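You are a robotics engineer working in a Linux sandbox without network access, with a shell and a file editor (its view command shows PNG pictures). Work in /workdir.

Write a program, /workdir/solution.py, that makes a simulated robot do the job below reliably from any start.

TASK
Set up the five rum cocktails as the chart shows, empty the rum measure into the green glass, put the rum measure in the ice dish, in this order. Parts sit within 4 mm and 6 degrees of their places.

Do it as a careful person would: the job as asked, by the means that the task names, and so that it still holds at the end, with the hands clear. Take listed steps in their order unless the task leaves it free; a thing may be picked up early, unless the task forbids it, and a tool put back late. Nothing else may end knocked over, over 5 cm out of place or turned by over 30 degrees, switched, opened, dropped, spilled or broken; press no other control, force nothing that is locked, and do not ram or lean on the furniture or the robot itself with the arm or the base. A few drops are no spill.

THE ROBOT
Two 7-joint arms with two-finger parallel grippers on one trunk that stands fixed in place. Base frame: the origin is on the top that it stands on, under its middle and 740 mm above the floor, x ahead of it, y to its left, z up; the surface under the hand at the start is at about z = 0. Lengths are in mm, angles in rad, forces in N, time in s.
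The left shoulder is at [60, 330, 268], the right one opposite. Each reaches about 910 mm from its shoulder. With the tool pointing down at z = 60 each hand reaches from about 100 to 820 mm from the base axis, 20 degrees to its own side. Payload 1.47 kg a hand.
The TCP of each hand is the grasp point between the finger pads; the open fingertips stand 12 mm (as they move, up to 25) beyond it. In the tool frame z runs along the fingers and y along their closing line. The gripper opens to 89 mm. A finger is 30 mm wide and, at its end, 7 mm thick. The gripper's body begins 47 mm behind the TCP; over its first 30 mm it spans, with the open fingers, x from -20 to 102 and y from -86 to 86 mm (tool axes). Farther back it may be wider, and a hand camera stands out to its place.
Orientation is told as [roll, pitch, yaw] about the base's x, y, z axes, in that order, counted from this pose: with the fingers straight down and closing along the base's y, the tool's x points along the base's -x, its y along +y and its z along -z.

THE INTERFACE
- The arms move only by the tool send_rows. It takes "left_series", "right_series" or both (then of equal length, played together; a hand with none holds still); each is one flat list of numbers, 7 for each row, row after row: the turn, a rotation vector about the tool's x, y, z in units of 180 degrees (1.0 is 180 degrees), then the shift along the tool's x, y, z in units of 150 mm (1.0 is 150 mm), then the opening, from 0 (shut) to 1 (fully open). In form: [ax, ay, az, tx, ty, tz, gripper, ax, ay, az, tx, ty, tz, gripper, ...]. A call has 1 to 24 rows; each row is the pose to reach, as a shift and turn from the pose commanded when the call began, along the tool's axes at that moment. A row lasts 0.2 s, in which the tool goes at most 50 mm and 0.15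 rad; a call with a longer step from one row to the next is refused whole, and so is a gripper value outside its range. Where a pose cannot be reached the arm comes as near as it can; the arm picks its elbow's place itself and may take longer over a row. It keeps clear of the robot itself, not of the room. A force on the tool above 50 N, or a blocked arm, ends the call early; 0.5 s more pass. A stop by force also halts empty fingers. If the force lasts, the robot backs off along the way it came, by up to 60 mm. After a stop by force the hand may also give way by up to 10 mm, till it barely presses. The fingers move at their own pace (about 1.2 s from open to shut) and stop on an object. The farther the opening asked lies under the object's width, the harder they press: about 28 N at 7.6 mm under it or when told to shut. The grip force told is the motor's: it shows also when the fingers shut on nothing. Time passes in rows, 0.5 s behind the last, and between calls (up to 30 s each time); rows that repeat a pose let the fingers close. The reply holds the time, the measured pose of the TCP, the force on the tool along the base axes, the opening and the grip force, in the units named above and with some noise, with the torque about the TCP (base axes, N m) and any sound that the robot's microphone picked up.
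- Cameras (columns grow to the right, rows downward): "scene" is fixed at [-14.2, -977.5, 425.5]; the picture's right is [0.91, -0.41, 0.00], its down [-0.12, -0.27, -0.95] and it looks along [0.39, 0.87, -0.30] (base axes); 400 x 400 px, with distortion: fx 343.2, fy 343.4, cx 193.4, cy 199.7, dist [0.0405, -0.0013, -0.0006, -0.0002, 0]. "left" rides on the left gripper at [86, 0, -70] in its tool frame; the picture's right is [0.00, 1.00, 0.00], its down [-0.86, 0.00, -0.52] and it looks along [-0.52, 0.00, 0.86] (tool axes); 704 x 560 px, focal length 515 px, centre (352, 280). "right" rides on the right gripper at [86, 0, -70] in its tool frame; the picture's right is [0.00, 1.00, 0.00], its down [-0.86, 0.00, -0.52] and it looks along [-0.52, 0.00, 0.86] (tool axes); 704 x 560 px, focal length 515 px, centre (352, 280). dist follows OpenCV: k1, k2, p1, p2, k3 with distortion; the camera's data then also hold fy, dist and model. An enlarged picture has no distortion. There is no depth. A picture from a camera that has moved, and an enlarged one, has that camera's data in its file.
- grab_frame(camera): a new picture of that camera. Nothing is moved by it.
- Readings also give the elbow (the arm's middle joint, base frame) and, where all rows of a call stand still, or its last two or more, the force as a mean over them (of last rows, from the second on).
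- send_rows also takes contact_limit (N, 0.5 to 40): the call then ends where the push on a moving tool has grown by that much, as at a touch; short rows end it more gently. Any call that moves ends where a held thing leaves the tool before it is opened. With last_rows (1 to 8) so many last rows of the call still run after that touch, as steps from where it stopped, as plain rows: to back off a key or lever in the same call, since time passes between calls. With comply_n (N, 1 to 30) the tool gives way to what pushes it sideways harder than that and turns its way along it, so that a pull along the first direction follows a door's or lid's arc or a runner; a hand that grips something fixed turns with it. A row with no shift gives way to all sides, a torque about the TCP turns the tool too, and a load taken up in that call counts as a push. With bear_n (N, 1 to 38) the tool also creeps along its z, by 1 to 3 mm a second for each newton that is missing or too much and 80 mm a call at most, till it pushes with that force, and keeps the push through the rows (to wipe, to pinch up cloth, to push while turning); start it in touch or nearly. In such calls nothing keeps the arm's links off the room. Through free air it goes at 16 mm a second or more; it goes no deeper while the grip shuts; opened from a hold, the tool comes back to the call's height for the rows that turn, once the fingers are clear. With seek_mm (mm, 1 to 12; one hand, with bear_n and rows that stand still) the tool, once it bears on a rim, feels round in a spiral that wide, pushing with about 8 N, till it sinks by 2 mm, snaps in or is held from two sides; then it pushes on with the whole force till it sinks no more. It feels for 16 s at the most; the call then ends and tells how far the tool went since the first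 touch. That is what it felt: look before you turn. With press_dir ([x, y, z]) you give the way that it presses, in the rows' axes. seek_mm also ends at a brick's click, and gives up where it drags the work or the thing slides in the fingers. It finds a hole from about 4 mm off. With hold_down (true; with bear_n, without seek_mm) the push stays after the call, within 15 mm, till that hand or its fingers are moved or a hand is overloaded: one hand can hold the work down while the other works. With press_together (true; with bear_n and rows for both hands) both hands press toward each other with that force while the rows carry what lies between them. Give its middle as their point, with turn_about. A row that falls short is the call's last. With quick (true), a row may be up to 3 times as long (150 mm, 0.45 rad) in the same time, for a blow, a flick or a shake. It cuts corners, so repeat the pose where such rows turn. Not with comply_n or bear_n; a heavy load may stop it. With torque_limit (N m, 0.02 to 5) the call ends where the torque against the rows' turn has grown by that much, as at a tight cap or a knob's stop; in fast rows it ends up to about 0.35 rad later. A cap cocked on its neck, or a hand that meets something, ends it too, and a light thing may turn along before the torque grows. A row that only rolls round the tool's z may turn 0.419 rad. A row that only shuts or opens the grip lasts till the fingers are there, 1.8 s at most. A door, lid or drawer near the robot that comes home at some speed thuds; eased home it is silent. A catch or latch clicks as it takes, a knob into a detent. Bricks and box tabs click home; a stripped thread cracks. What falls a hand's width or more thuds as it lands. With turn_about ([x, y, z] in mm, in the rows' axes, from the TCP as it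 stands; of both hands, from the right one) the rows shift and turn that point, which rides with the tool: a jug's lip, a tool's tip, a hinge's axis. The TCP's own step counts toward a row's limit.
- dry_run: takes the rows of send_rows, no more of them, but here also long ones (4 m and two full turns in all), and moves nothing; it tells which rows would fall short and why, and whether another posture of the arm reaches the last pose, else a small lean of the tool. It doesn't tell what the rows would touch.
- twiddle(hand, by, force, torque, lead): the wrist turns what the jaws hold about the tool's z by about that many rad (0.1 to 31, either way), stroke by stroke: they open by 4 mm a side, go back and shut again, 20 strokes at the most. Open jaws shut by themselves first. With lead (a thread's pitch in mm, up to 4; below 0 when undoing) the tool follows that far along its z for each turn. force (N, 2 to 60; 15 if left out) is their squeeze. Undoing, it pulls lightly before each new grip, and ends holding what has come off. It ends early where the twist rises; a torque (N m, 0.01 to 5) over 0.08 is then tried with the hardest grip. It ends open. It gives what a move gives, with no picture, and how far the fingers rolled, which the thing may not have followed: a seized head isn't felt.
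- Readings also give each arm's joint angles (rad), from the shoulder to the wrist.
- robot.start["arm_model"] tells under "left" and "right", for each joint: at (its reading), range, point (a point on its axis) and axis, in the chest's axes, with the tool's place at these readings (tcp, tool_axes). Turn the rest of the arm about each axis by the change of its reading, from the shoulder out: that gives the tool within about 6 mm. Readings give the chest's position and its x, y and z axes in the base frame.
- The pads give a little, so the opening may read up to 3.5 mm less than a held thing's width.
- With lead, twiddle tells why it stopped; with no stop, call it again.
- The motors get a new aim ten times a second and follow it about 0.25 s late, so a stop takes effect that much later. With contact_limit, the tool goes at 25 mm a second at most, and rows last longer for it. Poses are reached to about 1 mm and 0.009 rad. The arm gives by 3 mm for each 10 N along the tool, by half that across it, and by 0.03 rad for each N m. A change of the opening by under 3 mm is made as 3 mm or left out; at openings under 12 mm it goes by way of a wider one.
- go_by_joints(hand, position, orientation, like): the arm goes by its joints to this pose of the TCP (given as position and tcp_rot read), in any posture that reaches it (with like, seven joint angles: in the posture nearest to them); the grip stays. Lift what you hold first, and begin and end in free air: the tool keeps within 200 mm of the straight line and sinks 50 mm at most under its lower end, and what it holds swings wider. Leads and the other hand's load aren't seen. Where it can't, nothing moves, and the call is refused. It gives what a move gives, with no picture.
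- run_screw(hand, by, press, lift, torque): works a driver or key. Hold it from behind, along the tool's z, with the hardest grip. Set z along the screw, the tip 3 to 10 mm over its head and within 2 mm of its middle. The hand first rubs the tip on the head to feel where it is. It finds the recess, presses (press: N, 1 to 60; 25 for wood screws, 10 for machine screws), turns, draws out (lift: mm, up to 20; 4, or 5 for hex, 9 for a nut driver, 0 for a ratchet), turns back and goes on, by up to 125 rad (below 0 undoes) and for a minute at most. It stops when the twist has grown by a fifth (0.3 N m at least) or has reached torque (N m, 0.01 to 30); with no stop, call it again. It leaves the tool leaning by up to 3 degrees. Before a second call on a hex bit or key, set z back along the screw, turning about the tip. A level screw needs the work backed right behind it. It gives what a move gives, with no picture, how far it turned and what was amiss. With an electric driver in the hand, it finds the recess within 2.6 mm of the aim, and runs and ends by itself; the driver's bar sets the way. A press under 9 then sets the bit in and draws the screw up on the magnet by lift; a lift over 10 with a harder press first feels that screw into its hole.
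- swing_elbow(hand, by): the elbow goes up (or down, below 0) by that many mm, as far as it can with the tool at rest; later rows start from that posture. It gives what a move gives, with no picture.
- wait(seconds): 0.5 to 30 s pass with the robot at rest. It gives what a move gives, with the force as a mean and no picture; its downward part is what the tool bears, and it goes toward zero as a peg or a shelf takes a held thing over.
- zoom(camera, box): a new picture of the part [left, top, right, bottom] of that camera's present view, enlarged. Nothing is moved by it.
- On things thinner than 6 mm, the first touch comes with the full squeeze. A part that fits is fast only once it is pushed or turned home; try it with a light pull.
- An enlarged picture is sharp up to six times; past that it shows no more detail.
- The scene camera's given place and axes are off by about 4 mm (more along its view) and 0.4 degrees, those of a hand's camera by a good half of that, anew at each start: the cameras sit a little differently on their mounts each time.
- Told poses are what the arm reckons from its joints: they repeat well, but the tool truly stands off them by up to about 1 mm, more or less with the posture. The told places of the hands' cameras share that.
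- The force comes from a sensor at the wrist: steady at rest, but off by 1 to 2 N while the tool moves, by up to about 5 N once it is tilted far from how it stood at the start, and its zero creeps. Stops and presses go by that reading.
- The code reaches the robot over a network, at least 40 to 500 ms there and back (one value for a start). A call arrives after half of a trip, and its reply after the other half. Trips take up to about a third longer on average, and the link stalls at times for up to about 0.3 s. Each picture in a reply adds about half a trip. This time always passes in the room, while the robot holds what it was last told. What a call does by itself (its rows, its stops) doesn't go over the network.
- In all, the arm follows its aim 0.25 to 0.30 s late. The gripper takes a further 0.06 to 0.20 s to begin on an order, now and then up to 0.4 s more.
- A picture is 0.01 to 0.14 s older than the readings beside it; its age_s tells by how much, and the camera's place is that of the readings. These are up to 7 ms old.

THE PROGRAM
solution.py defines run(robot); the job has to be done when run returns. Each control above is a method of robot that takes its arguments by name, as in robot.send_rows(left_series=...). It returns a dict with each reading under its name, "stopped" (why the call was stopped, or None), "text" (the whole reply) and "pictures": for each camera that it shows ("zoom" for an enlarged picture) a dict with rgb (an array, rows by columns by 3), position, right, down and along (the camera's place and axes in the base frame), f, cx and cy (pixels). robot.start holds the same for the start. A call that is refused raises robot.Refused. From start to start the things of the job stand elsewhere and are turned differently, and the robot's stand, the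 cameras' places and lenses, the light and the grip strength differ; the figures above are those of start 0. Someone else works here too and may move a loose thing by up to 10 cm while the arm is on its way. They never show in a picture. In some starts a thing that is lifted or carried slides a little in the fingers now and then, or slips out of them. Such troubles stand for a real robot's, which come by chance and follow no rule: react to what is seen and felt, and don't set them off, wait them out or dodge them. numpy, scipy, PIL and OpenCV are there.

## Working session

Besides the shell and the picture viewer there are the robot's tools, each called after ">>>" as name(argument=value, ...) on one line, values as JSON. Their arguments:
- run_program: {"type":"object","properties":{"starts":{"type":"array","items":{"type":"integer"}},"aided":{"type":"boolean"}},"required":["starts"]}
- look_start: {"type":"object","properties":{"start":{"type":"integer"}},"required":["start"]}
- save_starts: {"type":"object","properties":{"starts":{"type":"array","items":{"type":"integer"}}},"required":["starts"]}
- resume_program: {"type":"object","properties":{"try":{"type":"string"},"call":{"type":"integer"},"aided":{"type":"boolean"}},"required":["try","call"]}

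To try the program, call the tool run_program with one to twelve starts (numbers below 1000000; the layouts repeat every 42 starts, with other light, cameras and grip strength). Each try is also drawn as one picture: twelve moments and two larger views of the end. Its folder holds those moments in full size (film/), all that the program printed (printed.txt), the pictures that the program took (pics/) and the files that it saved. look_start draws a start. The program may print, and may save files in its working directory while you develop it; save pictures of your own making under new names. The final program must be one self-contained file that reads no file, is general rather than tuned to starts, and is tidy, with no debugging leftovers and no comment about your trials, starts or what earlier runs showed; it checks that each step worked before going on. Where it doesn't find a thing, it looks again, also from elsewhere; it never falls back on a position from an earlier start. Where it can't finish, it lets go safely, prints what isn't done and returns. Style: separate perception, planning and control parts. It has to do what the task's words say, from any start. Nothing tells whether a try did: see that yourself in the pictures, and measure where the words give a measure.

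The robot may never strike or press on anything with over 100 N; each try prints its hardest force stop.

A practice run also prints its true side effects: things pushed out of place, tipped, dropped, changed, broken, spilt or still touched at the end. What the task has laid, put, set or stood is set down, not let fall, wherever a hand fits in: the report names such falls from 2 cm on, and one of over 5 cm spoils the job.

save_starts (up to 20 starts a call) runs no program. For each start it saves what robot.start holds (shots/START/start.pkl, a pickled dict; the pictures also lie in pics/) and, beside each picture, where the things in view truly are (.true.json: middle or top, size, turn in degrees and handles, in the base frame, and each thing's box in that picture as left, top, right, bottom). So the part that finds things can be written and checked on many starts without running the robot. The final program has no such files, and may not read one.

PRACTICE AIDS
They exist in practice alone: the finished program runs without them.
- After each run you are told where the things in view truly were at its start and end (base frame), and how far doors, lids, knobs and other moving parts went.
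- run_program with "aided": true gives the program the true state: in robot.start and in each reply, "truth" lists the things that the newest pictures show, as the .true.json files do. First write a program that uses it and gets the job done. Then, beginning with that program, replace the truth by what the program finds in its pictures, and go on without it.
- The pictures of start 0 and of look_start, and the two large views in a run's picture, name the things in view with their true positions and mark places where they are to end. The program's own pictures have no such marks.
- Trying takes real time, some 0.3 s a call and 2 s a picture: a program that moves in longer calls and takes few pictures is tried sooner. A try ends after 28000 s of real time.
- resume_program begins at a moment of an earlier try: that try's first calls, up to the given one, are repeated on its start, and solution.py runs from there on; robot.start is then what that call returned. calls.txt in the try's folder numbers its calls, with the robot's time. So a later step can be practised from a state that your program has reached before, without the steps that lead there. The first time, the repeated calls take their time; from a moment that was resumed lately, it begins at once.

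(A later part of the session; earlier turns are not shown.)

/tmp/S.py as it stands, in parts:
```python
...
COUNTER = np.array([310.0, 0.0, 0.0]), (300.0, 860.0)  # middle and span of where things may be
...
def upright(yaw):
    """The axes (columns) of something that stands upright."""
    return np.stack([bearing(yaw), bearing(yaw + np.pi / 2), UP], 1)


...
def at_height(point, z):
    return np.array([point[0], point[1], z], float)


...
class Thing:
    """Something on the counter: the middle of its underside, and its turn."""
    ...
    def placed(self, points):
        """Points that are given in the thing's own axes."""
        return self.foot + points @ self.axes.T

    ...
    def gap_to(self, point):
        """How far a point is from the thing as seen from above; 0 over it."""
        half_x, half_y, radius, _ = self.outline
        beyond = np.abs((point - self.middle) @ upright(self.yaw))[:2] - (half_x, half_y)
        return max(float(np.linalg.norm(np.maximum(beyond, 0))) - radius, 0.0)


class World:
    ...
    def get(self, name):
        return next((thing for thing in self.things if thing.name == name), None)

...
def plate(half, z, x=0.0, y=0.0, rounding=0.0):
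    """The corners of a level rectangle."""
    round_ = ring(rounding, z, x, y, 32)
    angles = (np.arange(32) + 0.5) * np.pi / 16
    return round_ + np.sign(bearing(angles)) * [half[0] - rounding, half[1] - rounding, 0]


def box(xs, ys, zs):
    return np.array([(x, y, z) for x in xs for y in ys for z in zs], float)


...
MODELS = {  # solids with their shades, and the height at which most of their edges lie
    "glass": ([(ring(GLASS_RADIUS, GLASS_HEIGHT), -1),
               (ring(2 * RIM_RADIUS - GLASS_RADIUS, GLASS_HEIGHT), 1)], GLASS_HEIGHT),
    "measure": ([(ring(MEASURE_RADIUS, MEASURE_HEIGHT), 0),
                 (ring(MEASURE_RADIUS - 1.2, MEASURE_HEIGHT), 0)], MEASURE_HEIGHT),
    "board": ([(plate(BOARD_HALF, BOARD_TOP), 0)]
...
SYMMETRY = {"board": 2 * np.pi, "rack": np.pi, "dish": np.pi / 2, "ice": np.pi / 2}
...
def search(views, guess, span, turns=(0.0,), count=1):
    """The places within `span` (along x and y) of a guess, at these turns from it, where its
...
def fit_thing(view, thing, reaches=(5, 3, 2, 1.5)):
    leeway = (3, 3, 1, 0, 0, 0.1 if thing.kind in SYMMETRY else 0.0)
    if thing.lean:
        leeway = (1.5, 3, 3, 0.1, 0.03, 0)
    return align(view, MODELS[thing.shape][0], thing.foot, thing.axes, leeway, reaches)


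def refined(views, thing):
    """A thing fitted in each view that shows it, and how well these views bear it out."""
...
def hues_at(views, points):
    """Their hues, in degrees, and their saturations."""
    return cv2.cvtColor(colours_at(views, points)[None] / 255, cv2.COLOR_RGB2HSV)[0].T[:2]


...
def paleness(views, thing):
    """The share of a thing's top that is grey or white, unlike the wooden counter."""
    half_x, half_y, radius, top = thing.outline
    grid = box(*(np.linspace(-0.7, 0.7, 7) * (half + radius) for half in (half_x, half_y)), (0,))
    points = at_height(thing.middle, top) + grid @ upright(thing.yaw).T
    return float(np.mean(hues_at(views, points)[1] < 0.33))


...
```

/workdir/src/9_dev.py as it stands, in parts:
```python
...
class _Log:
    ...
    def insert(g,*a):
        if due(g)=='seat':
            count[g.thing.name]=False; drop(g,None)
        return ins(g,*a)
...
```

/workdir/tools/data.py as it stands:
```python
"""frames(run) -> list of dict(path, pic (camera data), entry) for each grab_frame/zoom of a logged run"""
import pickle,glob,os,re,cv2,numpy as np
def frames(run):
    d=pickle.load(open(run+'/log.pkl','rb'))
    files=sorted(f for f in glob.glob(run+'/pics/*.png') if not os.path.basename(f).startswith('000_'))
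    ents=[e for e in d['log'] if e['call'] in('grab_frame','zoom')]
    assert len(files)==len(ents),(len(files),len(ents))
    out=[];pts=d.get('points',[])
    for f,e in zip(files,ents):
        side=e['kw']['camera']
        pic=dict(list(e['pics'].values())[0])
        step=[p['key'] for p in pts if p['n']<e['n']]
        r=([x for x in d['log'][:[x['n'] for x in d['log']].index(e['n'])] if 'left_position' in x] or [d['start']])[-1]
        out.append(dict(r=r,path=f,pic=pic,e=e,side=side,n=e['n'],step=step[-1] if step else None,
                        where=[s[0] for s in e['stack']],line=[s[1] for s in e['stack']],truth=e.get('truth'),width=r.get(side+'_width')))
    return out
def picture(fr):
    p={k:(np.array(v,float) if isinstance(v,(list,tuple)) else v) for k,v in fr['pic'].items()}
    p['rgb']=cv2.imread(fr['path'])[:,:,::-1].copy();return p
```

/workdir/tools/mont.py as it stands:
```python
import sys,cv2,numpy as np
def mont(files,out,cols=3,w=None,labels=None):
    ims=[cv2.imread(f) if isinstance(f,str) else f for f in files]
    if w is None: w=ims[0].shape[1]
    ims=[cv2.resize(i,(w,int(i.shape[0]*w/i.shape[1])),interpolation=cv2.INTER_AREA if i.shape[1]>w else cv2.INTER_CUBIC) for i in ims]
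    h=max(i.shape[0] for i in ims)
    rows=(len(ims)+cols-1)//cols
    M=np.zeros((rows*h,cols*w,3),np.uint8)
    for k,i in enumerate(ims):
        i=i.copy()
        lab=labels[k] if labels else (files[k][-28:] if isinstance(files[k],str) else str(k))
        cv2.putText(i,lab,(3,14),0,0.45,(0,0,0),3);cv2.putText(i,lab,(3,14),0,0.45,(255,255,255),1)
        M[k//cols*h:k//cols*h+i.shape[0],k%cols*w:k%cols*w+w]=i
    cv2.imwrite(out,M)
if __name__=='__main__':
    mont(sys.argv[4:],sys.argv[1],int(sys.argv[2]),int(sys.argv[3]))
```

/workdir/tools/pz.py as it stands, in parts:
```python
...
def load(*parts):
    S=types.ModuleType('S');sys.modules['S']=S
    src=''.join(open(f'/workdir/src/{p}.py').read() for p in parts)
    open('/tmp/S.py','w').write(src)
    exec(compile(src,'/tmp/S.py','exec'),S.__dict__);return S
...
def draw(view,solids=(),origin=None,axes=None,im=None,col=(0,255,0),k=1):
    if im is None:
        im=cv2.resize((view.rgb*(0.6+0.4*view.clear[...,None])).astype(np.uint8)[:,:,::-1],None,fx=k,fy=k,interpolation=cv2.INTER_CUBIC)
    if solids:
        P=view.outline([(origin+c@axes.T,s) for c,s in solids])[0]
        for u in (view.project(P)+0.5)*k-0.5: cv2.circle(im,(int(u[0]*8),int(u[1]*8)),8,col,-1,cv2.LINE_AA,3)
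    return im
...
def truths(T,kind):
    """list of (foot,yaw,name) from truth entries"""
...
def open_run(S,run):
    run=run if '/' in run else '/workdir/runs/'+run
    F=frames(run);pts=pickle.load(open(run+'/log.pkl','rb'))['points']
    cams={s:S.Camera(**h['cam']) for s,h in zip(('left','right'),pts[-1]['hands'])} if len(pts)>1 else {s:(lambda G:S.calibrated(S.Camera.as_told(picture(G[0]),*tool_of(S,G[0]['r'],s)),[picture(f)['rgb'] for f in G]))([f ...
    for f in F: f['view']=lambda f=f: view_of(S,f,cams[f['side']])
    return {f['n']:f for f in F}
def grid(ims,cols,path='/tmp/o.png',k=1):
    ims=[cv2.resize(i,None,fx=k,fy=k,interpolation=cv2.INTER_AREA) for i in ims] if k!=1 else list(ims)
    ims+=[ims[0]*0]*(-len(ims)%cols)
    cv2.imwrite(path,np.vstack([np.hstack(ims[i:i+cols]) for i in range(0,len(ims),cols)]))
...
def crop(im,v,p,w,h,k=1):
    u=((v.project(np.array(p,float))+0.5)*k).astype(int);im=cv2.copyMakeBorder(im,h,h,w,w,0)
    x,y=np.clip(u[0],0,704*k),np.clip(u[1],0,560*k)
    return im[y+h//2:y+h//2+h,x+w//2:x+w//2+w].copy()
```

```bash
cd /workdir && for s in 24 25 27 28; do echo "=== $s"; grep -v "loc board\|held\|colours\|cand \|insert\|^.*found \|SOUND\|ice peaks\|on top" runs/032_start$s/log.txt | awk '/DROP/{p=1} /== /{p=0} p||/Trouble|== place/' | uniq | cut -c1-170 | head -70; done
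```

```text
=== 24
[0] == place_glass green
[65] Trouble: there is no sign of the rack.
[131] Trouble: there is no sign of the rack.
[226] == place_glass blue
[255] == place_glass orange
[279] DROP orange glass [209.21  16.61  33.7 ]
[279] Trouble: practice drop.
[281]   SLID
[291] plan right 0.0 2.29
[295]   loc orange glass [ 0.04 -0.23  0.7 ] 0.0 s0.79 m0.31 v1.00
[297]   loc orange glass [ 0.12 -0.07  0.31] 0.0 s0.82 m0.31 v1.00
[317]   loc orange glass [ 0.17 -0.25  0.55] 0.0 s0.67 m0.31 v1.00
[317] == place_glass yellow
[348] == place_glass red
[361] Trouble: the red glass is not where it was.
[384] DROP red glass [ 249.17 -107.92  127.6 ]
[384] Trouble: practice drop.
[393] unmoved red glass [-20.59  26.65   0.  ] 0.05
[399] unmoved red glass [ -8.93 -24.59   0.  ] 0.08
[399]   lying [([334.0, -321.0, 27.0], np.float64(0.29)), ([357.0, -74.0, 27.0], np.float64(0.26)), ([333.0, -326.0, 27.0], np.float64(0.19)), ([248.0, -338.0, 27.0], np.
[405]   stands out 0.97
[405]   loc red glass [ -1.52 -12.61   0.31] 12.8 s0.49 m0.38 v1.00
[409] plan right -1.75 1.71
[413]   stands out 0.0
[413]   loc red glass [ 4.51 -6.56  0.1 ] -3.5 s0.37 m0.14 v0.52
[413] Trouble: the red glass is not where it was.
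[422]   lying [([314.0, -346.0, 27.0], np.float64(0.39)), ([340.0, -344.0, 27.0], np.float64(0.33)), ([341.0, -354.0, 27.0], np.float64(0.32)), ([240.0, -201.0, 49.0], np
[428]   stands out 0.6
[428]   loc red glass [  6.64 -11.    -0.24] -3.7 s0.46 m0.55 v1.00
[432] plan right -1.75 1.69
[436]   stands out 0.97
[436]   loc red glass [-5.88  6.63 -0.74] 2.9 s0.39 m0.41 v0.76
[438]   stands out 0.79
[438]   loc red glass [ 8.7  -1.13 -0.48] 0.0 s0.20 m0.61 v1.00
[438] Trouble: the red glass is not where it was.
[448]   lying [([341.0, -344.0, 27.0], np.float64(0.39)), ([316.0, -346.0, 27.0], np.float64(0.34)), ([81.0, -323.0, 27.0], np.float64(0.27)), ([332.0, -354.0, 27.0], np.
[454]   stands out 0.72
[454]   loc red glass [-7.93 -0.57  0.21] 0.9 s0.40 m0.40 v1.00
[455] plan right -1.75 1.71
[459]   stands out 0.0
[459]   loc red glass [ 4.2  -3.59  0.29] -3.7 s0.38 m0.13 v0.52
[459] Trouble: the red glass is not where it was.
[468]   lying [([340.0, -344.0, 27.0], np.float64(0.34)), ([341.0, -354.0, 27.0], np.float64(0.31)), ([314.0, -353.0, 27.0], np.float64(0.3)), ([240.0, -202.0, 49.0], np.
[474]   stands out 0.78
[474]   loc red glass [-7.07 -1.02  0.03] 0.6 s0.41 m0.39 v1.00
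[475] plan right -1.75 1.71
[479]   stands out 0.5
[479]   loc red glass [-4.35 -5.12  0.4 ] -4.3 s0.35 m0.36 v0.73
[481]   stands out 0.63
[481]   loc red glass [6.84 1.38 0.75] 4.2 s0.26 m0.73 v1.00
[481] Trouble: the red glass is not where it was.
[481] == place_glass red
[507] Trouble: the red glass is not where it was.
[530] Trouble: the red glass is not where it was.
[556] Trouble: the red glass is not where it was.
[582] Trouble: the red glass is not where it was.
[603] Trouble: the red glass is not where it was.
[628] Trouble: the red glass is not where it was.
=== 25
[0] == place_glass green
[49] DROP green glass [337.82   4.   127.7 ]
[49] Trouble: practice drop.
[58] unmoved green glass [10.22 -5.13  0.  ] 0.04
[64] unmoved green glass [21.18 -2.55  0.  ] 0.05
[64]   lying [([359.0, -151.0, 27.0], np.float64(0.48)), ([283.0, -124.0, 49.0], np.float64(0.0)), ([287.0, -39.0, 49.0], np.float64(0.0)), ([242.0, -174.0, 49.0], np.flo
[71]   stands out 0.92
[71]   loc green glass [-0.41 -0.63 -0.82] -0.4 s0.49 m0.39 v1.00
[76] plan left 1.25 2.31
[80]   stands out 0.97
[80]   loc green glass [ 1.3   1.34 -0.61] -0.1 s0.53 m0.35 v0.87
[82]   stands out 0.68
[82]   loc green glass [-0.25  0.9  -0.03] 0.3 s0.49 m0.21 v1.00
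[100]   loc green glass [-0.4  -0.1   0.66] 0.0 s0.63 m0.10 v0.73
[103] plan left 0.0 2.17
[107]   loc green glass [ 0.41 -0.38  0.62] 0.0 s0.77 m0.29 v1.00
[109]   loc green glass [ 0.1  -0.14  0.54] 0.0 s0.74 m0.41 v1.00
[130]   loc green glass [ 0.13 -0.64  0.58] 0.0 s0.79 m0.52 v1.00
[130] == place_glass blue
[158] DROP blue glass [274.25 116.29  35.7 ]
[158] Trouble: practice drop.
[160]   SLID
[170] plan right 0.0 2.4
[174]   loc blue glass [-0.24 -0.79  0.79] 0.0 s0.76 m0.25 v1.00
[176]   loc blue glass [0.15 0.4  0.59] 0.0 s0.81 m0.27 v1.00
[195]   loc blue glass [0.15 0.97 0.86] 0.0 s0.72 m0.31 v1.00
[195] == place_glass orange
[215] DROP orange glass [418.36 -72.95 126.2 ]
[215] Trouble: practice drop.
[220] unmoved orange glass [-10.23 -12.82   0.  ] 0.03
[226] unmoved orange glass [-11.75 -25.54   0.  ] 0.05
[226]   lying [([504.0, -160.0, 27.0], np.float64(0.35)), ([299.0, 127.0, 49.0], np.float64(0.11)), ([298.0, 113.0, 49.0], np.float64(0.12)), ([298.0, 105.0, 49.0], np.fl
[232]   stands out 0.91
[232]   loc orange glass [-1.34  1.41 -1.52] 0.1 s0.40 m0.33 v1.00
[232] Trouble: neither hand can do it with the orange glass where it is.
[232] == place_glass yellow
[260] == place_glass red
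[279] DROP red glass [381.84  52.64 127.2 ]
[279] Trouble: practice drop.
[288] unmoved red glass [-23.13 -17.41   0.  ] 0.04
[294] unmoved red glass [-21.86  16.77   0.  ] 0.04
[294]   lying [([530.0, 248.0, 27.0], np.float64(0.51)), ([303.0, 221.0, 49.0], np.float64(0.22)), ([512.0, 242.0, 27.0], np.float64(0.17)), ([348.0, -65.0, 27.0], np.flo
[297]   stands out 0.98
[297]   loc red glass [-1.21 -2.13  0.83] -0.5 s0.48 m0.40 v1.00
[297] Trouble: neither hand can do it with the red glass where it is.
[297] == place_glass orange
[376] Trouble: the orange glass is still on its side.
[406] == place_glass red
[407] Trouble: neither hand can do it with the red glass where it is.
=== 27
[0] == place_glass green
[48] DROP green glass [ 341.46 -161.37  128.9 ]
[48] Trouble: practice drop.
[53] unmoved green glass [ 12.92 -25.2    0.  ] 0.07
[59] unmoved green glass [ 25.75 -20.02   0.  ] 0.07
[59]   lying [([388.0, -258.0, 27.0], np.float64(0.5)), ([372.0, -268.0, 27.0], np.float64(0.15)), ([360.0, -197.0, 27.0], np.float64(0.17)), ([404.0, -254.0, 27.0], np.f
[65]   stands out 1.0
[65]   loc green glass [ 0.56 -0.43 -1.37] -0.0 s0.54 m0.38 v1.00
[66] plan right 1.1 2.32
[70]   stands out 0.97
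[70]   loc green glass [0.26 0.05 0.09] -1.9 s0.48 m0.43 v0.78
[72]   stands out 0.56
[72]   loc green glass [-2.18  1.5  -0.65] 2.4 s0.52 m0.15 v1.00
[86]   loc green glass [-0.03  0.45  0.5 ] 0.0 s0.55 m0.04 v0.77
[92] plan right 0.0 2.23
[96]   loc green glass [0.54 0.84 0.28] 0.0 s0.78 m0.30 v1.00
[98]   loc green glass [ 0.07 -0.84  0.23] 0.0 s0.72 m0.36 v1.00
[117]   loc green glass [0.39 0.14 0.38] 0.0 s0.73 m0.38 v1.00
[117] == place_glass blue
[148] == place_glass orange
[167] DROP orange glass [ 356.05 -198.13  127.7 ]
[167] Trouble: practice drop.
[172] unmoved orange glass [15.05  2.92  0.  ] 0.93
[176] plan left 0.0 2.49
[180]   loc orange glass [ 0.74 -1.95  0.37] 0.0 s0.75 m0.28 v1.00
[182]   loc orange glass [0.75 0.45 0.12] 0.0 s0.77 m0.39 v1.00
[204]   loc orange glass [-0.06 -1.06  0.47] 0.0 s0.81 m0.40 v1.00
[204] == place_glass yellow
[228] DROP yellow glass [ 286.88 -319.6   128.2 ]
[228] Trouble: practice drop.
[233] unmoved yellow glass [10.64 -7.98  0.  ] 0.3
[239] unmoved yellow glass [10.91 -7.09  0.  ] 0.16
[239]   lying [([60.0, -150.0, 27.0], np.float64(0.12)), ([60.0, -163.0, 27.0], np.float64(0.05)), ([568.0, -362.0, 27.0], np.float64(0.03)), ([557.0, -276.0, 27.0], np.f
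[245]   loc yellow glass [-1.15  0.04  0.75] 0.0 s0.78 m0.04 v1.00
[251] plan left 0.3 2.11
[255]   loc yellow glass [ 0.83 -0.87  0.5 ] 0.0 s0.67 m0.14 v1.00
[257]   loc yellow glass [0.17 0.3  0.58] 0.0 s0.71 m0.26 v1.00
[278]   loc yellow glass [ 0.36 -0.88  0.8 ] 0.0 s0.73 m0.22 v1.00
[278] == place_glass red
[299] DROP red glass [ 411.2 -176.1  126.6]
[299] Trouble: practice drop.
[308] unmoved red glass [18.43  9.51  0.  ] 0.04
[314] unmoved red glass [-20.51   5.77   0.  ] 0.03
[314]   lying [([421.0, -31.0, 27.0], np.float64(0.53)), ([470.0, -21.0, 27.0], np.float64(0.25)), ([299.0, -23.0, 49.0], np.float64(0.16)), ([301.0, -33.0, 49.0], np.flo
[320]   stands out 1.0
[320]   loc red glass [1.8  0.32 0.3 ] 0.3 s0.49 m0.39 v1.00
[321] plan right 1.1 2.42
[325]   stands out 0.96
[325]   loc red glass [-1.71 -1.97 -0.3 ] -1.0 s0.49 m0.34 v0.77
[327]   stands out 0.88
[327]   loc red glass [ 0.76 -0.85 -0.09] 0.3 s0.46 m0.12 v1.00
[333]   SLID
[342]   loc red glass [ 3.32 -3.31  0.58] 0.0 s0.67 m0.04 v1.00
[345] plan right -0.3 1.99
[349]   loc red glass [ 0.22  0.72 -0.03] 0.0 s0.76 m0.39 v1.00
[351]   loc red glass [ 0.29 -0.59  0.09] 0.0 s0.51 m0.17 v1.00
[372]   loc red glass [ 0.26 -0.05  0.32] 0.0 s0.65 m0.13 v1.00
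=== 28
[0] == place_glass green
[57] == place_glass blue
[87] DROP blue glass [285.77  98.43  33.  ]
[87] Trouble: practice drop.
[89]   SLID
[100] plan left 0.0 2.21
[104]   loc blue glass [ 0.07 -0.09  1.  ] 0.0 s0.81 m0.30 v1.00
[106]   loc blue glass [-0.17  0.46  0.85] 0.0 s0.79 m0.43 v1.00
[128]   loc blue glass [-0.08 -0.17  1.18] 0.0 s0.82 m0.51 v1.00
[128] == place_glass orange
[148] DROP orange glass [388.8   20.87 128.3 ]
[148] Trouble: practice drop.
[153] unmoved orange glass [-19.28 -17.77   0.  ] 0.09
[159] unmoved orange glass [ 0.99 26.89  0.  ] 0.03
[159]   lying [([483.0, 49.0, 27.0], np.float64(0.38)), ([382.0, -184.0, 27.0], np.float64(0.13)), ([382.0, -150.0, 27.0], np.float64(0.13)), ([292.0, 100.0, 49.0], np.fl
[162]   stands out 0.94
[162]   loc orange glass [-0.08  1.3  -0.43] -0.5 s0.46 m0.45 v1.00
[162] Trouble: neither hand can do it with the orange glass where it is.
[162] == place_glass yellow
[189] == place_glass red
[217] == place_glass orange
[218] Trouble: neither hand can do it with the orange glass where it is.
```

```bash
cd /workdir && grep "cand rack\|Trouble" runs/032_start24/log.txt | head; cat /tmp/v.py; ls runs/032_start24/pics | head -12
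```

```text
[29] cand rack [ 294.37 -351.83] 0.47 True
[29] cand rack [ 280.76 -352.81] 0.36 True
[29] cand rack [  29.31 -816.86] 0.33 True
[65] cand rack [ 294.63 -352.12] 0.37 True
[65] cand rack [ 280.79 -353.06] 0.31 True
[65] Trouble: there is no sign of the rack.
[95] cand rack [ 294.27 -351.44] 0.46 True
[95] cand rack [ 280.74 -352.42] 0.38 True
[95] cand rack [  28.17 -816.44] 0.32 True
[131] cand rack [ 294.74 -351.73] 0.37 True
import sys;sys.path.insert(0,'/workdir/tools')
from pz import *
S=load('1_facts','2a_core','2b_find');S.print=lambda *a:0
F=open_run(S,sys.argv[1]);k=float(sys.argv[2])
grid([cv2.putText(draw(F[int(n)]['view']()),n,(10,30),0,1,(0,0,255),2) for n in sys.argv[4:]],int(sys.argv[3]),k=k)
000_left.json
000_left.png
000_right.json
000_right.png
000_scene.json
000_scene.png
005_left.json
005_left.png
009_left.json
009_left.png
013_left.json
013_left.png
```

```bash
cd /workdir && grep "found" runs/032_start24/log.txt | cut -c1-400 | sed -n '1p;7,9p'; grep -n "cand rack" runs/032_start24/log.txt | tail -4; python3 /tmp/v.py 032_start24 0.5 3 21 25 29 399 405 428 2>&1 | tail -1; sed -n '/297\] == place_glass orange/,/406\]/p' runs/032_start25/log.txt | cut -c1-150 | grep -v "stands out"
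```

```text
[29] found board 197 16 273; dish 274 376 65; red glass 350 97 0; blue glass 446 219 0; yellow glass 403 -225 0; green glass 451 -120 0; orange glass 419 -2 0; measure 354 244 0; ice 260 416 71; ice 289 337 65; ice 235 362 53
[365] found board 197 17 -86; dish 274 376 65; measure 354 244 0; ice 260 416 71; ice 289 337 65; ice 235 362 53; rack 539 355 1; red glass 310 10 0
[393] found board 197 17 -86; dish 274 376 65; measure 354 244 0; ice 260 416 71; ice 289 337 65; ice 235 362 53; rack 539 355 1
[399] found board 197 17 -86; dish 274 376 65; measure 354 244 0; ice 260 416 71; ice 289 337 65; ice 235 362 53; rack 539 355 1
40:[197] cand rack [538.58 355.  ] 0.67 True
41:[197] cand rack [ 294.79 -352.12] 0.35 True
42:[197] cand rack [ 279.84 -353.15] 0.33 True
43:[197] cand rack [  37.93 -817.16] 0.31 True
KeyError: 21
[297] == place_glass orange
[302] plan right -1.3 2.14
[306]   loc orange glass [ 0.2  -1.74 -2.23] 0.1 s0.47 m0.34 v1.00
[308]   loc orange glass [-1.19  1.02  0.87] 0.0 s0.39 m0.35 v1.00
[314]   held [ 10.42   0.   -14.4 ] 6.2 s0.25
[323]   loc orange glass [0.57 1.77 1.91] 0.6 s0.43 m0.38 v1.00
[329] plan left -1.55 2.04
[333]   loc orange glass [ 0.95 -0.54  0.26] -0.2 s0.49 m0.47 v1.00
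[335]   loc orange glass [-1.67  0.56 -1.16] -0.3 s0.37 m0.48 v1.00
[342]   held [  3.2    0.   -13.73] 1.0 s0.30
[351]   loc orange glass [1.83 0.86 0.83] -0.1 s0.48 m0.54 v1.00
[353] plan left 1.1 2.07
[358]   loc orange glass [-2.24 -0.56  2.67] 0.2 s0.52 m0.26 v0.78
[360]   loc orange glass [ 2.86  0.33 -0.23] 0.3 s0.45 m0.09 v1.00
[367]   held [-0.11  0.    0.01] 0.1 s0.62
[376]   loc orange glass [0.1  0.11 0.64] 0.0 s0.58 m0.06 v0.77
[376] Trouble: the orange glass is still on its side.
[379] plan left 0.0 2.29
[383]   loc orange glass [-0.13 -0.33  0.77] 0.0 s0.79 m0.30 v1.00
[385]   loc orange glass [-0.16 -0.16  0.73] 0.0 s0.71 m0.34 v1.00
[394]   held [ 0.96  0.   -0.68] 0.1 s0.48
[395]   loc board [0.35 0.35 0.8 ] 0.0 s0.76 m0.15 v0.23
[397]   loc board [ 0.15 -0.56  0.39] -0.1 s0.56 m0.00 v0.10
[398]   held [ 0.54  0.   -0.36] 0.1 s0.47
[403]   insert [0. 0. 0.] [ 0.72 -0.68  0.4 ] [ 0.  -1.1 -0.4]
[406]   loc orange glass [ 0.49 -0.88  0.61] 0.0 s0.78 m0.36 v1.00
```

```bash
cd /workdir && cat > /tmp/r1.py <<'EOF'
import sys;sys.path.insert(0,'/workdir/tools')
from pz import *
S=load('1_facts','2a_core','2b_find');S.print=lambda *a:0
F=open_run(S,'032_start24')
print([n for n in F if n<200])
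rack=S.Thing('rack',np.array([295,-353,0.]),np.radians(94))
ims=[]
for n in [n for n in F if n<66]:
    v=F[n]['view']();f=S.fit_thing(v,rack)
    if f.visible>0.3:
        print(n,round(f.support,2),round(f.visible,2),S.paleness([v],rack))
        ims.append(crop(draw(v,S.MODELS['rack'][0],f.origin,f.axes,k=2),v,[295,-353,5],460,460,2))
grid(ims[:6],3,k=0.8)
EOF
python3 /tmp/r1.py
```

```text
[4, 7, 10, 14, 19, 22, 25, 29, 34, 37, 40, 43, 47, 52, 55, 58, 61, 65, 70, 73, 76, 80, 85, 88, 91, 95, 100, 103, 106, 109, 113, 118, 121, 124, 127, 131, 136, 139, 142, 146, 151, 154, 157, 161, 166, 169, 172, 175, 179, 184, 187, 190, 193, 197]
19 0.83 0.48 0.4166666666666667
22 0.9 1.0 0.26
25 0.87 1.0 0.12
29 0.84 0.32 1.0
52 0.74 0.42 1.0
55 0.76 0.74 0.09302325581395349
58 0.81 1.0 0.3
61 0.82 0.6 0.11627906976744186
```

View /tmp/o.png

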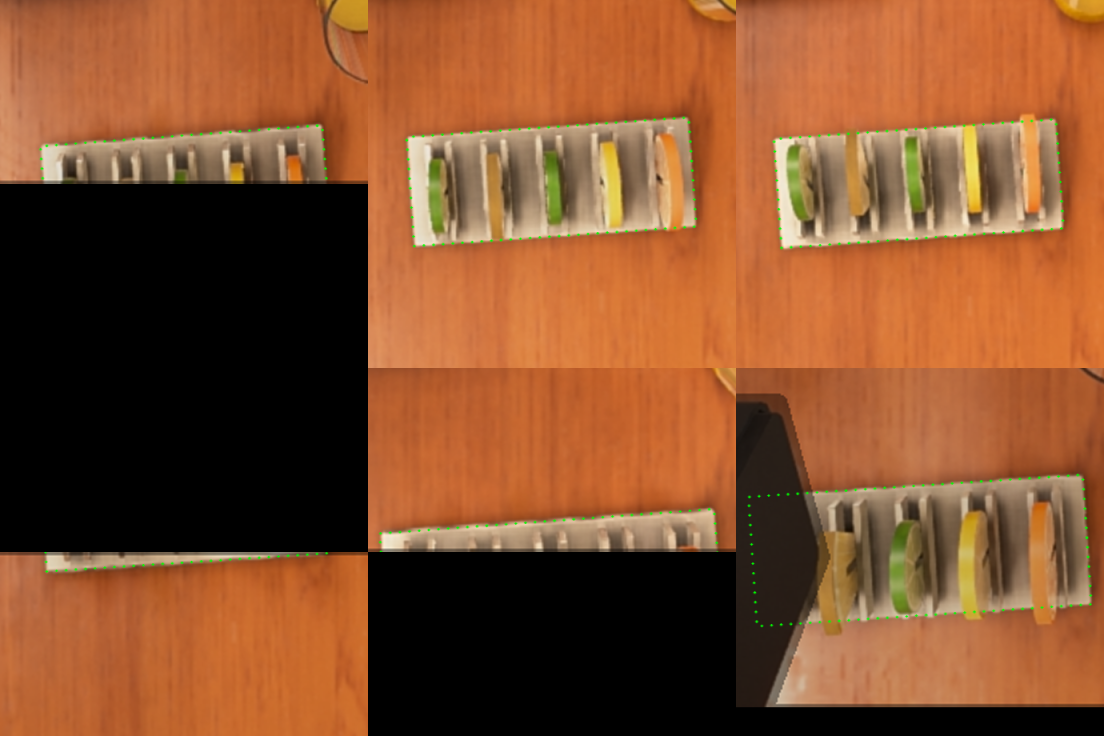

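```bash
cd /workdir && cat > /tmp/r2.py <<'EOF'
import sys;sys.path.insert(0,'/workdir/tools')
from pz import *
from multiprocessing import Pool
S=load('1_facts','2a_core','2b_find');S.print=lambda *a:0
def sats(views,thing):
    hx,hy,r,top=thing.outline
    g=S.box(*(np.linspace(-0.7,0.7,7)*(h+r) for h in(hx,hy)),(0,))
    own=S.hues_at(views,S.at_height(thing.middle,top)+g@S.upright(thing.yaw).T)[1]
    out=S.hues_at(views,thing.placed(S.plate((hx+r+14,hy+r+14),0,rounding=r+14)))[1]
    per=thing.placed(S.box(*(np.linspace(-1,1,9)*(h+r+14) for h in(hx,hy)),(0,)))
    per=per[[thing.gap_to(p)>10 for p in per]]
    out=S.hues_at(views,per)[1]
    return own,out
def job(a):
    run,lo,hi=a
    F=open_run(S,run);N=[n for n in F if F[n]['width']>88 and F[n]['where'][-2]=='look_at'][lo:hi];V=[F[n]['view']() for n in N]
    T=[t for n in N for t in F[n]['truth']];rows=[]
    for kind,count in(('dish',4),('rack',4),('measure',14)):
        tt=truths(T,kind)
        turns=np.arange(0,S.SYMMETRY.get(kind,0.01),np.radians(4))
        for guess,_ in S.search(V,S.Thing(kind,S.COUNTER[0]),S.COUNTER[1],turns,count):
            th,m=S.refined(V,guess)
            e=min([np.hypot(*(t[0]-th.foot)[:2]) for t in tt],default=999)
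            if m>0.25: rows.append((run,lo,kind,e,m,th.foot,*sats(V,th)))
    return rows
if __name__=='__main__':
    runs=sorted(glob.glob('/workdir/runs/02[67]_*')+glob.glob('/workdir/runs/030_*')+glob.glob('/workdir/runs/032_*')+glob.glob('/workdir/runs/025_*'))
    runs=[r for r in runs if glob.glob(r+'/log.pkl')]
    J=[(r,0,8) for r in runs]+[('/workdir/runs/032_start24',a,b) for a,b in((8,18),(18,26),(26,36),(36,44),(44,54))]
    with Pool(2) as P: R=sum(P.map(job,J),[])
    pickle.dump(R,open('/tmp/pale.pkl','wb'));print(len(J),len(R))
EOF
time python3 /tmp/r2.py; python3 /tmp/v.py 032_start24 0.5 3 166 169 172 175 179 184
```

```text
39 666
real	3m13.260s
user	5m41.756s
sys	0m30.830s
```

View /tmp/o.png

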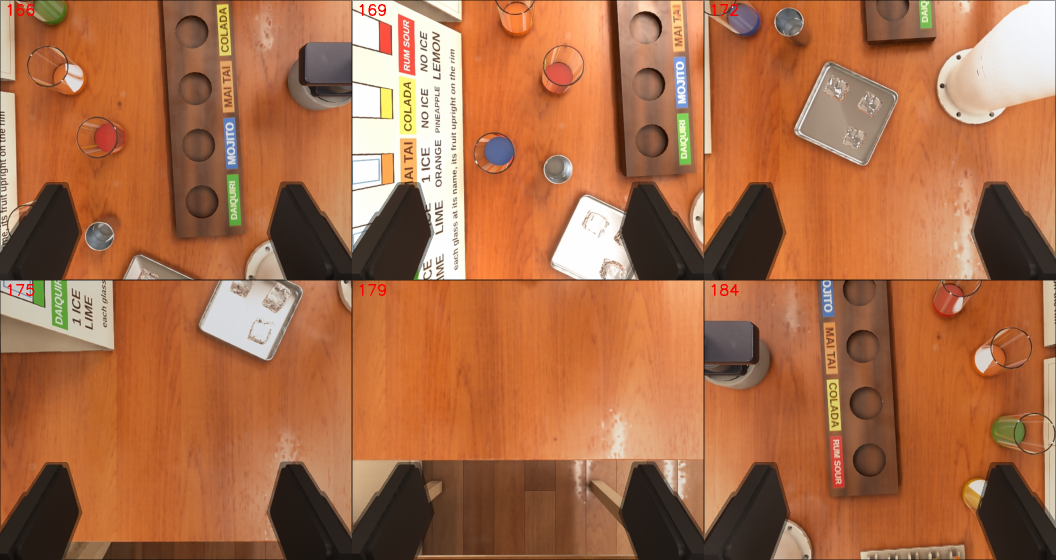

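```bash
cd /workdir && cat > /tmp/r3.py <<'EOF'
import pickle,numpy as np
R=pickle.load(open('/tmp/pale.pkl','rb'))
def old(o,u): return min(0.3+np.mean(o<0.33),1)
def mk(q,f,b): return lambda o,u: min(b+np.mean(o<f*np.quantile(u,q)),1)
def pair(f,b): return lambda o,u: min(b+np.mean(o[:,None]<u[None]-f),1)
def pair2(f,b): return lambda o,u: min(b+np.mean(o[:,None]<u[None]*f),1)
for name,fn in [('old',old),('q.5 .65',mk(.5,.65,.3)),('q.3 .7',mk(.3,.7,.3)),('q.3 .75 .2',mk(.3,.75,.2)),('pair.15',pair(.15,.3)),('pair.15 .2',pair(.15,.2)),('pair2 .7',pair2(.7,.3)),('pair2 .75',pair2(.75,.25))]:
    s=name.ljust(11)
    for kind in('dish','rack','measure'):
        t=sorted(r[4]*fn(r[6],r[7]) for r in R if r[2]==kind and r[3]<6)
        f=sorted(((r[4]*fn(r[6],r[7])) for r in R if r[2]==kind and r[3]>45),reverse=True)
        s+=f' | {kind} n{len(t)} T {np.round(t[:3],2)} F {np.round(f[:3],2)}'
    print(s)
fn=pair2(.75,.25)
for kind in('dish','rack','measure'):
    for r in sorted((r for r in R if r[2]==kind and r[3]>45),key=lambda r:-r[4]*fn(r[6],r[7]))[:4]: print(kind,r[0][-11:],r[1],r[5].round(),round(r[3]),round(r[4],2),round(fn(r[6],r[7]),2))
EOF
python3 /tmp/r3.py
```

```text
old         | dish n43 T [0.48 0.54 0.61] F [0.68 0.62 0.6 ] | rack n39 T [0.35 0.37 0.37] F [0.67 0.62 0.6 ] | measure n39 T [0.58 0.59 0.61] F [0.39 0.39 0.37]
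q.5 .65     | dish n43 T [0.48 0.54 0.61] F [0.68 0.64 0.62] | rack n39 T [0.7  0.74 0.75] F [0.67 0.62 0.6 ] | measure n39 T [0.58 0.59 0.61] F [0.41 0.41 0.39]
q.3 .7      | dish n43 T [0.48 0.54 0.61] F [0.68 0.62 0.59] | rack n39 T [0.73 0.78 0.79] F [0.67 0.58 0.57] | measure n39 T [0.58 0.59 0.61] F [0.41 0.41 0.39]
q.3 .75 .2  | dish n43 T [0.48 0.54 0.61] F [0.68 0.62 0.57] | rack n39 T [0.71 0.76 0.76] F [0.67 0.53 0.53] | measure n39 T [0.58 0.59 0.61] F [0.41 0.41 0.39]
pair.15     | dish n43 T [0.48 0.54 0.61] F [0.66 0.61 0.58] | rack n39 T [0.79 0.79 0.79] F [0.67 0.54 0.52] | measure n39 T [0.58 0.59 0.61] F [0.41 0.41 0.39]
pair.15 .2  | dish n43 T [0.48 0.54 0.61] F [0.59 0.55 0.52] | rack n39 T [0.72 0.78 0.78] F [0.67 0.48 0.46] | measure n39 T [0.58 0.59 0.61] F [0.41 0.4  0.39]
pair2 .7    | dish n43 T [0.48 0.54 0.61] F [0.68 0.62 0.61] | rack n39 T [0.74 0.76 0.78] F [0.67 0.6  0.59] | measure n39 T [0.58 0.59 0.61] F [0.41 0.41 0.39]
pair2 .75   | dish n43 T [0.48 0.54 0.61] F [0.65 0.61 0.6 ] | rack n39 T [0.76 0.77 0.79] F [0.67 0.6  0.57] | measure n39 T [0.58 0.59 0.61] F [0.41 0.41 0.39]
dish 032_start24 8 [569. 379.   0.] 295 0.68 0.95
dish 030_start23 0 [579. 737.   0.] 392 0.62 0.99
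dish 030_start22 0 [616. 152.   0.] 540 0.64 0.94
dish 032_start24 36 [  44. -793.    0.] 1193 0.6 0.9
rack 032_start24 44 [539. 355.   0.] 748 0.67 1
rack 027_start33 0 [602. 183.   0.] 657 0.6 1
rack /027_start7 0 [602. 259.   0.] 795 0.62 0.92
rack 026_start33 0 [602. 183.   0.] 657 0.57 1.0
measure 032_start24 44 [442. 217.   0.] 92 0.41 1
measure 032_start24 8 [442. 217.   0.] 92 0.41 1
measure 032_start24 26 [441. 217.   0.] 92 0.39 1
measure 032_start24 18 [ 42. 775.   0.] 615 0.39 1
```

```bash
cd /workdir && cat >> /tmp/r3.py <<'EOF'
print()
fn=pair(.15,.2)
for kind in('dish','rack','measure'):
    for r in sorted((r for r in R if r[2]==kind and r[3]>45 and r[5][0]<520),key=lambda r:-r[4]*fn(r[6],r[7]))[:4]: print('F',kind,r[0][-11:],r[1],r[5].round(),round(r[3]),round(r[4],2),round(fn(r[6],r[7]),2))
    for r in sorted((r for r in R if r[2]==kind and r[3]<6),key=lambda r:r[4]*fn(r[6],r[7]))[:6]: print('T',kind,r[0][-11:],r[1],r[5].round(),round(r[3]),round(r[4],2),round(fn(r[6],r[7]),2))
    print(kind,'x range',min(r[5][0] for r in R if r[2]==kind and r[3]<6),max(r[5][0] for r in R if r[2]==kind and r[3]<6))
EOF
python3 /tmp/r3.py | tail -33
```

```text
F dish 032_start24 36 [  44. -793.    0.] 1193 0.6 0.79
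F dish 032_start24 0 [  46. -793.    0.] 1192 0.59 0.79
F dish 032_start24 18 [  45. -793.    0.] 1192 0.55 0.71
F dish 026_start10 0 [125. 859.   0.] 418 0.65 0.51
T dish /025_start9 0 [189. 552.   0.] 4 0.48 1
T dish 030_start20 0 [229. 391.   0.] 5 0.54 1
T dish 026_start10 0 [324. 493.   0.] 3 0.61 1
T dish 030_start18 0 [152. 483.   0.] 5 0.62 1
T dish 030_start20 0 [225. 385.   0.] 3 0.7 1
T dish 027_start13 0 [398. 420.   0.] 1 0.71 1
dish x range 142.2726955908081 436.38076096844895
F rack 027_start16 0 [ 28. 758.   0.] 1240 0.6 0.44
F rack 026_start10 0 [ 478. -347.    0.] 46 0.54 0.49
F rack 030_start21 0 [  29. -769.    0.] 596 0.63 0.41
F rack 032_start24 36 [  28. -817.    0.] 536 0.42 0.58
T rack 027_start16 0 [ 209. -469.    0.] 1 0.79 0.91
T rack 032_start24 8 [ 295. -352.    0.] 1 0.79 0.98
T rack 030_start18 0 [ 433. -245.    0.] 2 0.8 0.98
T rack 032_start24 44 [ 295. -352.    0.] 1 0.79 0.99
T rack 030_start21 0 [ 376. -285.    0.] 1 0.79 1
T rack 032_start24 26 [ 295. -352.    0.] 1 0.8 1
rack x range 208.70750563012956 444.91195840027376
F measure 032_start24 44 [442. 217.   0.] 92 0.41 0.99
F measure 032_start24 8 [442. 217.   0.] 92 0.41 0.98
F measure 032_start24 26 [441. 217.   0.] 92 0.39 0.99
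F measure 026_start29 0 [448. 414.   0.] 360 0.37 1
T measure /027_start9 0 [420. 388.   0.] 1 0.58 1
T measure /025_start9 0 [420. 388.   0.] 1 0.59 1
T measure /026_start4 0 [431. 417.   0.] 2 0.61 1
T measure /027_start4 0 [431. 417.   0.] 1 0.61 1
T measure 027_start12 0 [466. 252.   0.] 2 0.63 0.97
T measure /027_start3 0 [497. 410.   0.] 4 0.61 1
measure x range 128.86119731337755 517.1504500926626
```

```bash
cd /workdir && python3 - <<'EOF'
import json,glob,numpy as np
rows=[]
for n in range(42):
    T={}
    for f in glob.glob(f'/workdir/shots/{n}/pics/*.true.json'):
        t=json.load(open(f));t=t['things'] if isinstance(t,dict) else t
        for x in t: T[x['name']]=x
    ch=[x for k,x in T.items() if k in('recipe chart','leaflet')]
    far=max(x['centre'][0] for k,x in T.items() if 'glass' in k or 'measure' in k)
    for c in ch:
        rows.append((n,c['name'][:4],round(c['centre'][0]-c['size'][1]/2),round(c['centre'][1]),round(c['yaw']),round(far),round(c['centre'][0]-c['size'][1]/2-far)))
print(sorted(rows,key=lambda r:r[-1]))
EOF
```

```text
[(27, 'leaf', 502, -452, -86, 529, -26), (19, 'reci', 546, 127, -91, 503, 44), (7, 'reci', 566, 134, -90, 517, 48), (34, 'reci', 548, 122, -92, 499, 48), (22, 'leaf', 560, -192, -90, 508, 52), (30, 'leaf', 540, -39, -87, 488, 52), (35, 'reci', 558, 189, -93, 502, 56), (37, 'leaf', 542, -288, -97, 484, 58), (37, 'reci', 544, 298, -91, 484, 60), (14, 'leaf', 512, -261, -89, 449, 62), (25, 'reci', 556, 253, -91, 477, 78), (12, 'leaf', 546, -291, -84, 467, 80), (20, 'reci', 564, 171, -91, 476, 88), (12, 'reci', 562, 216, -89, 467, 96)]
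```

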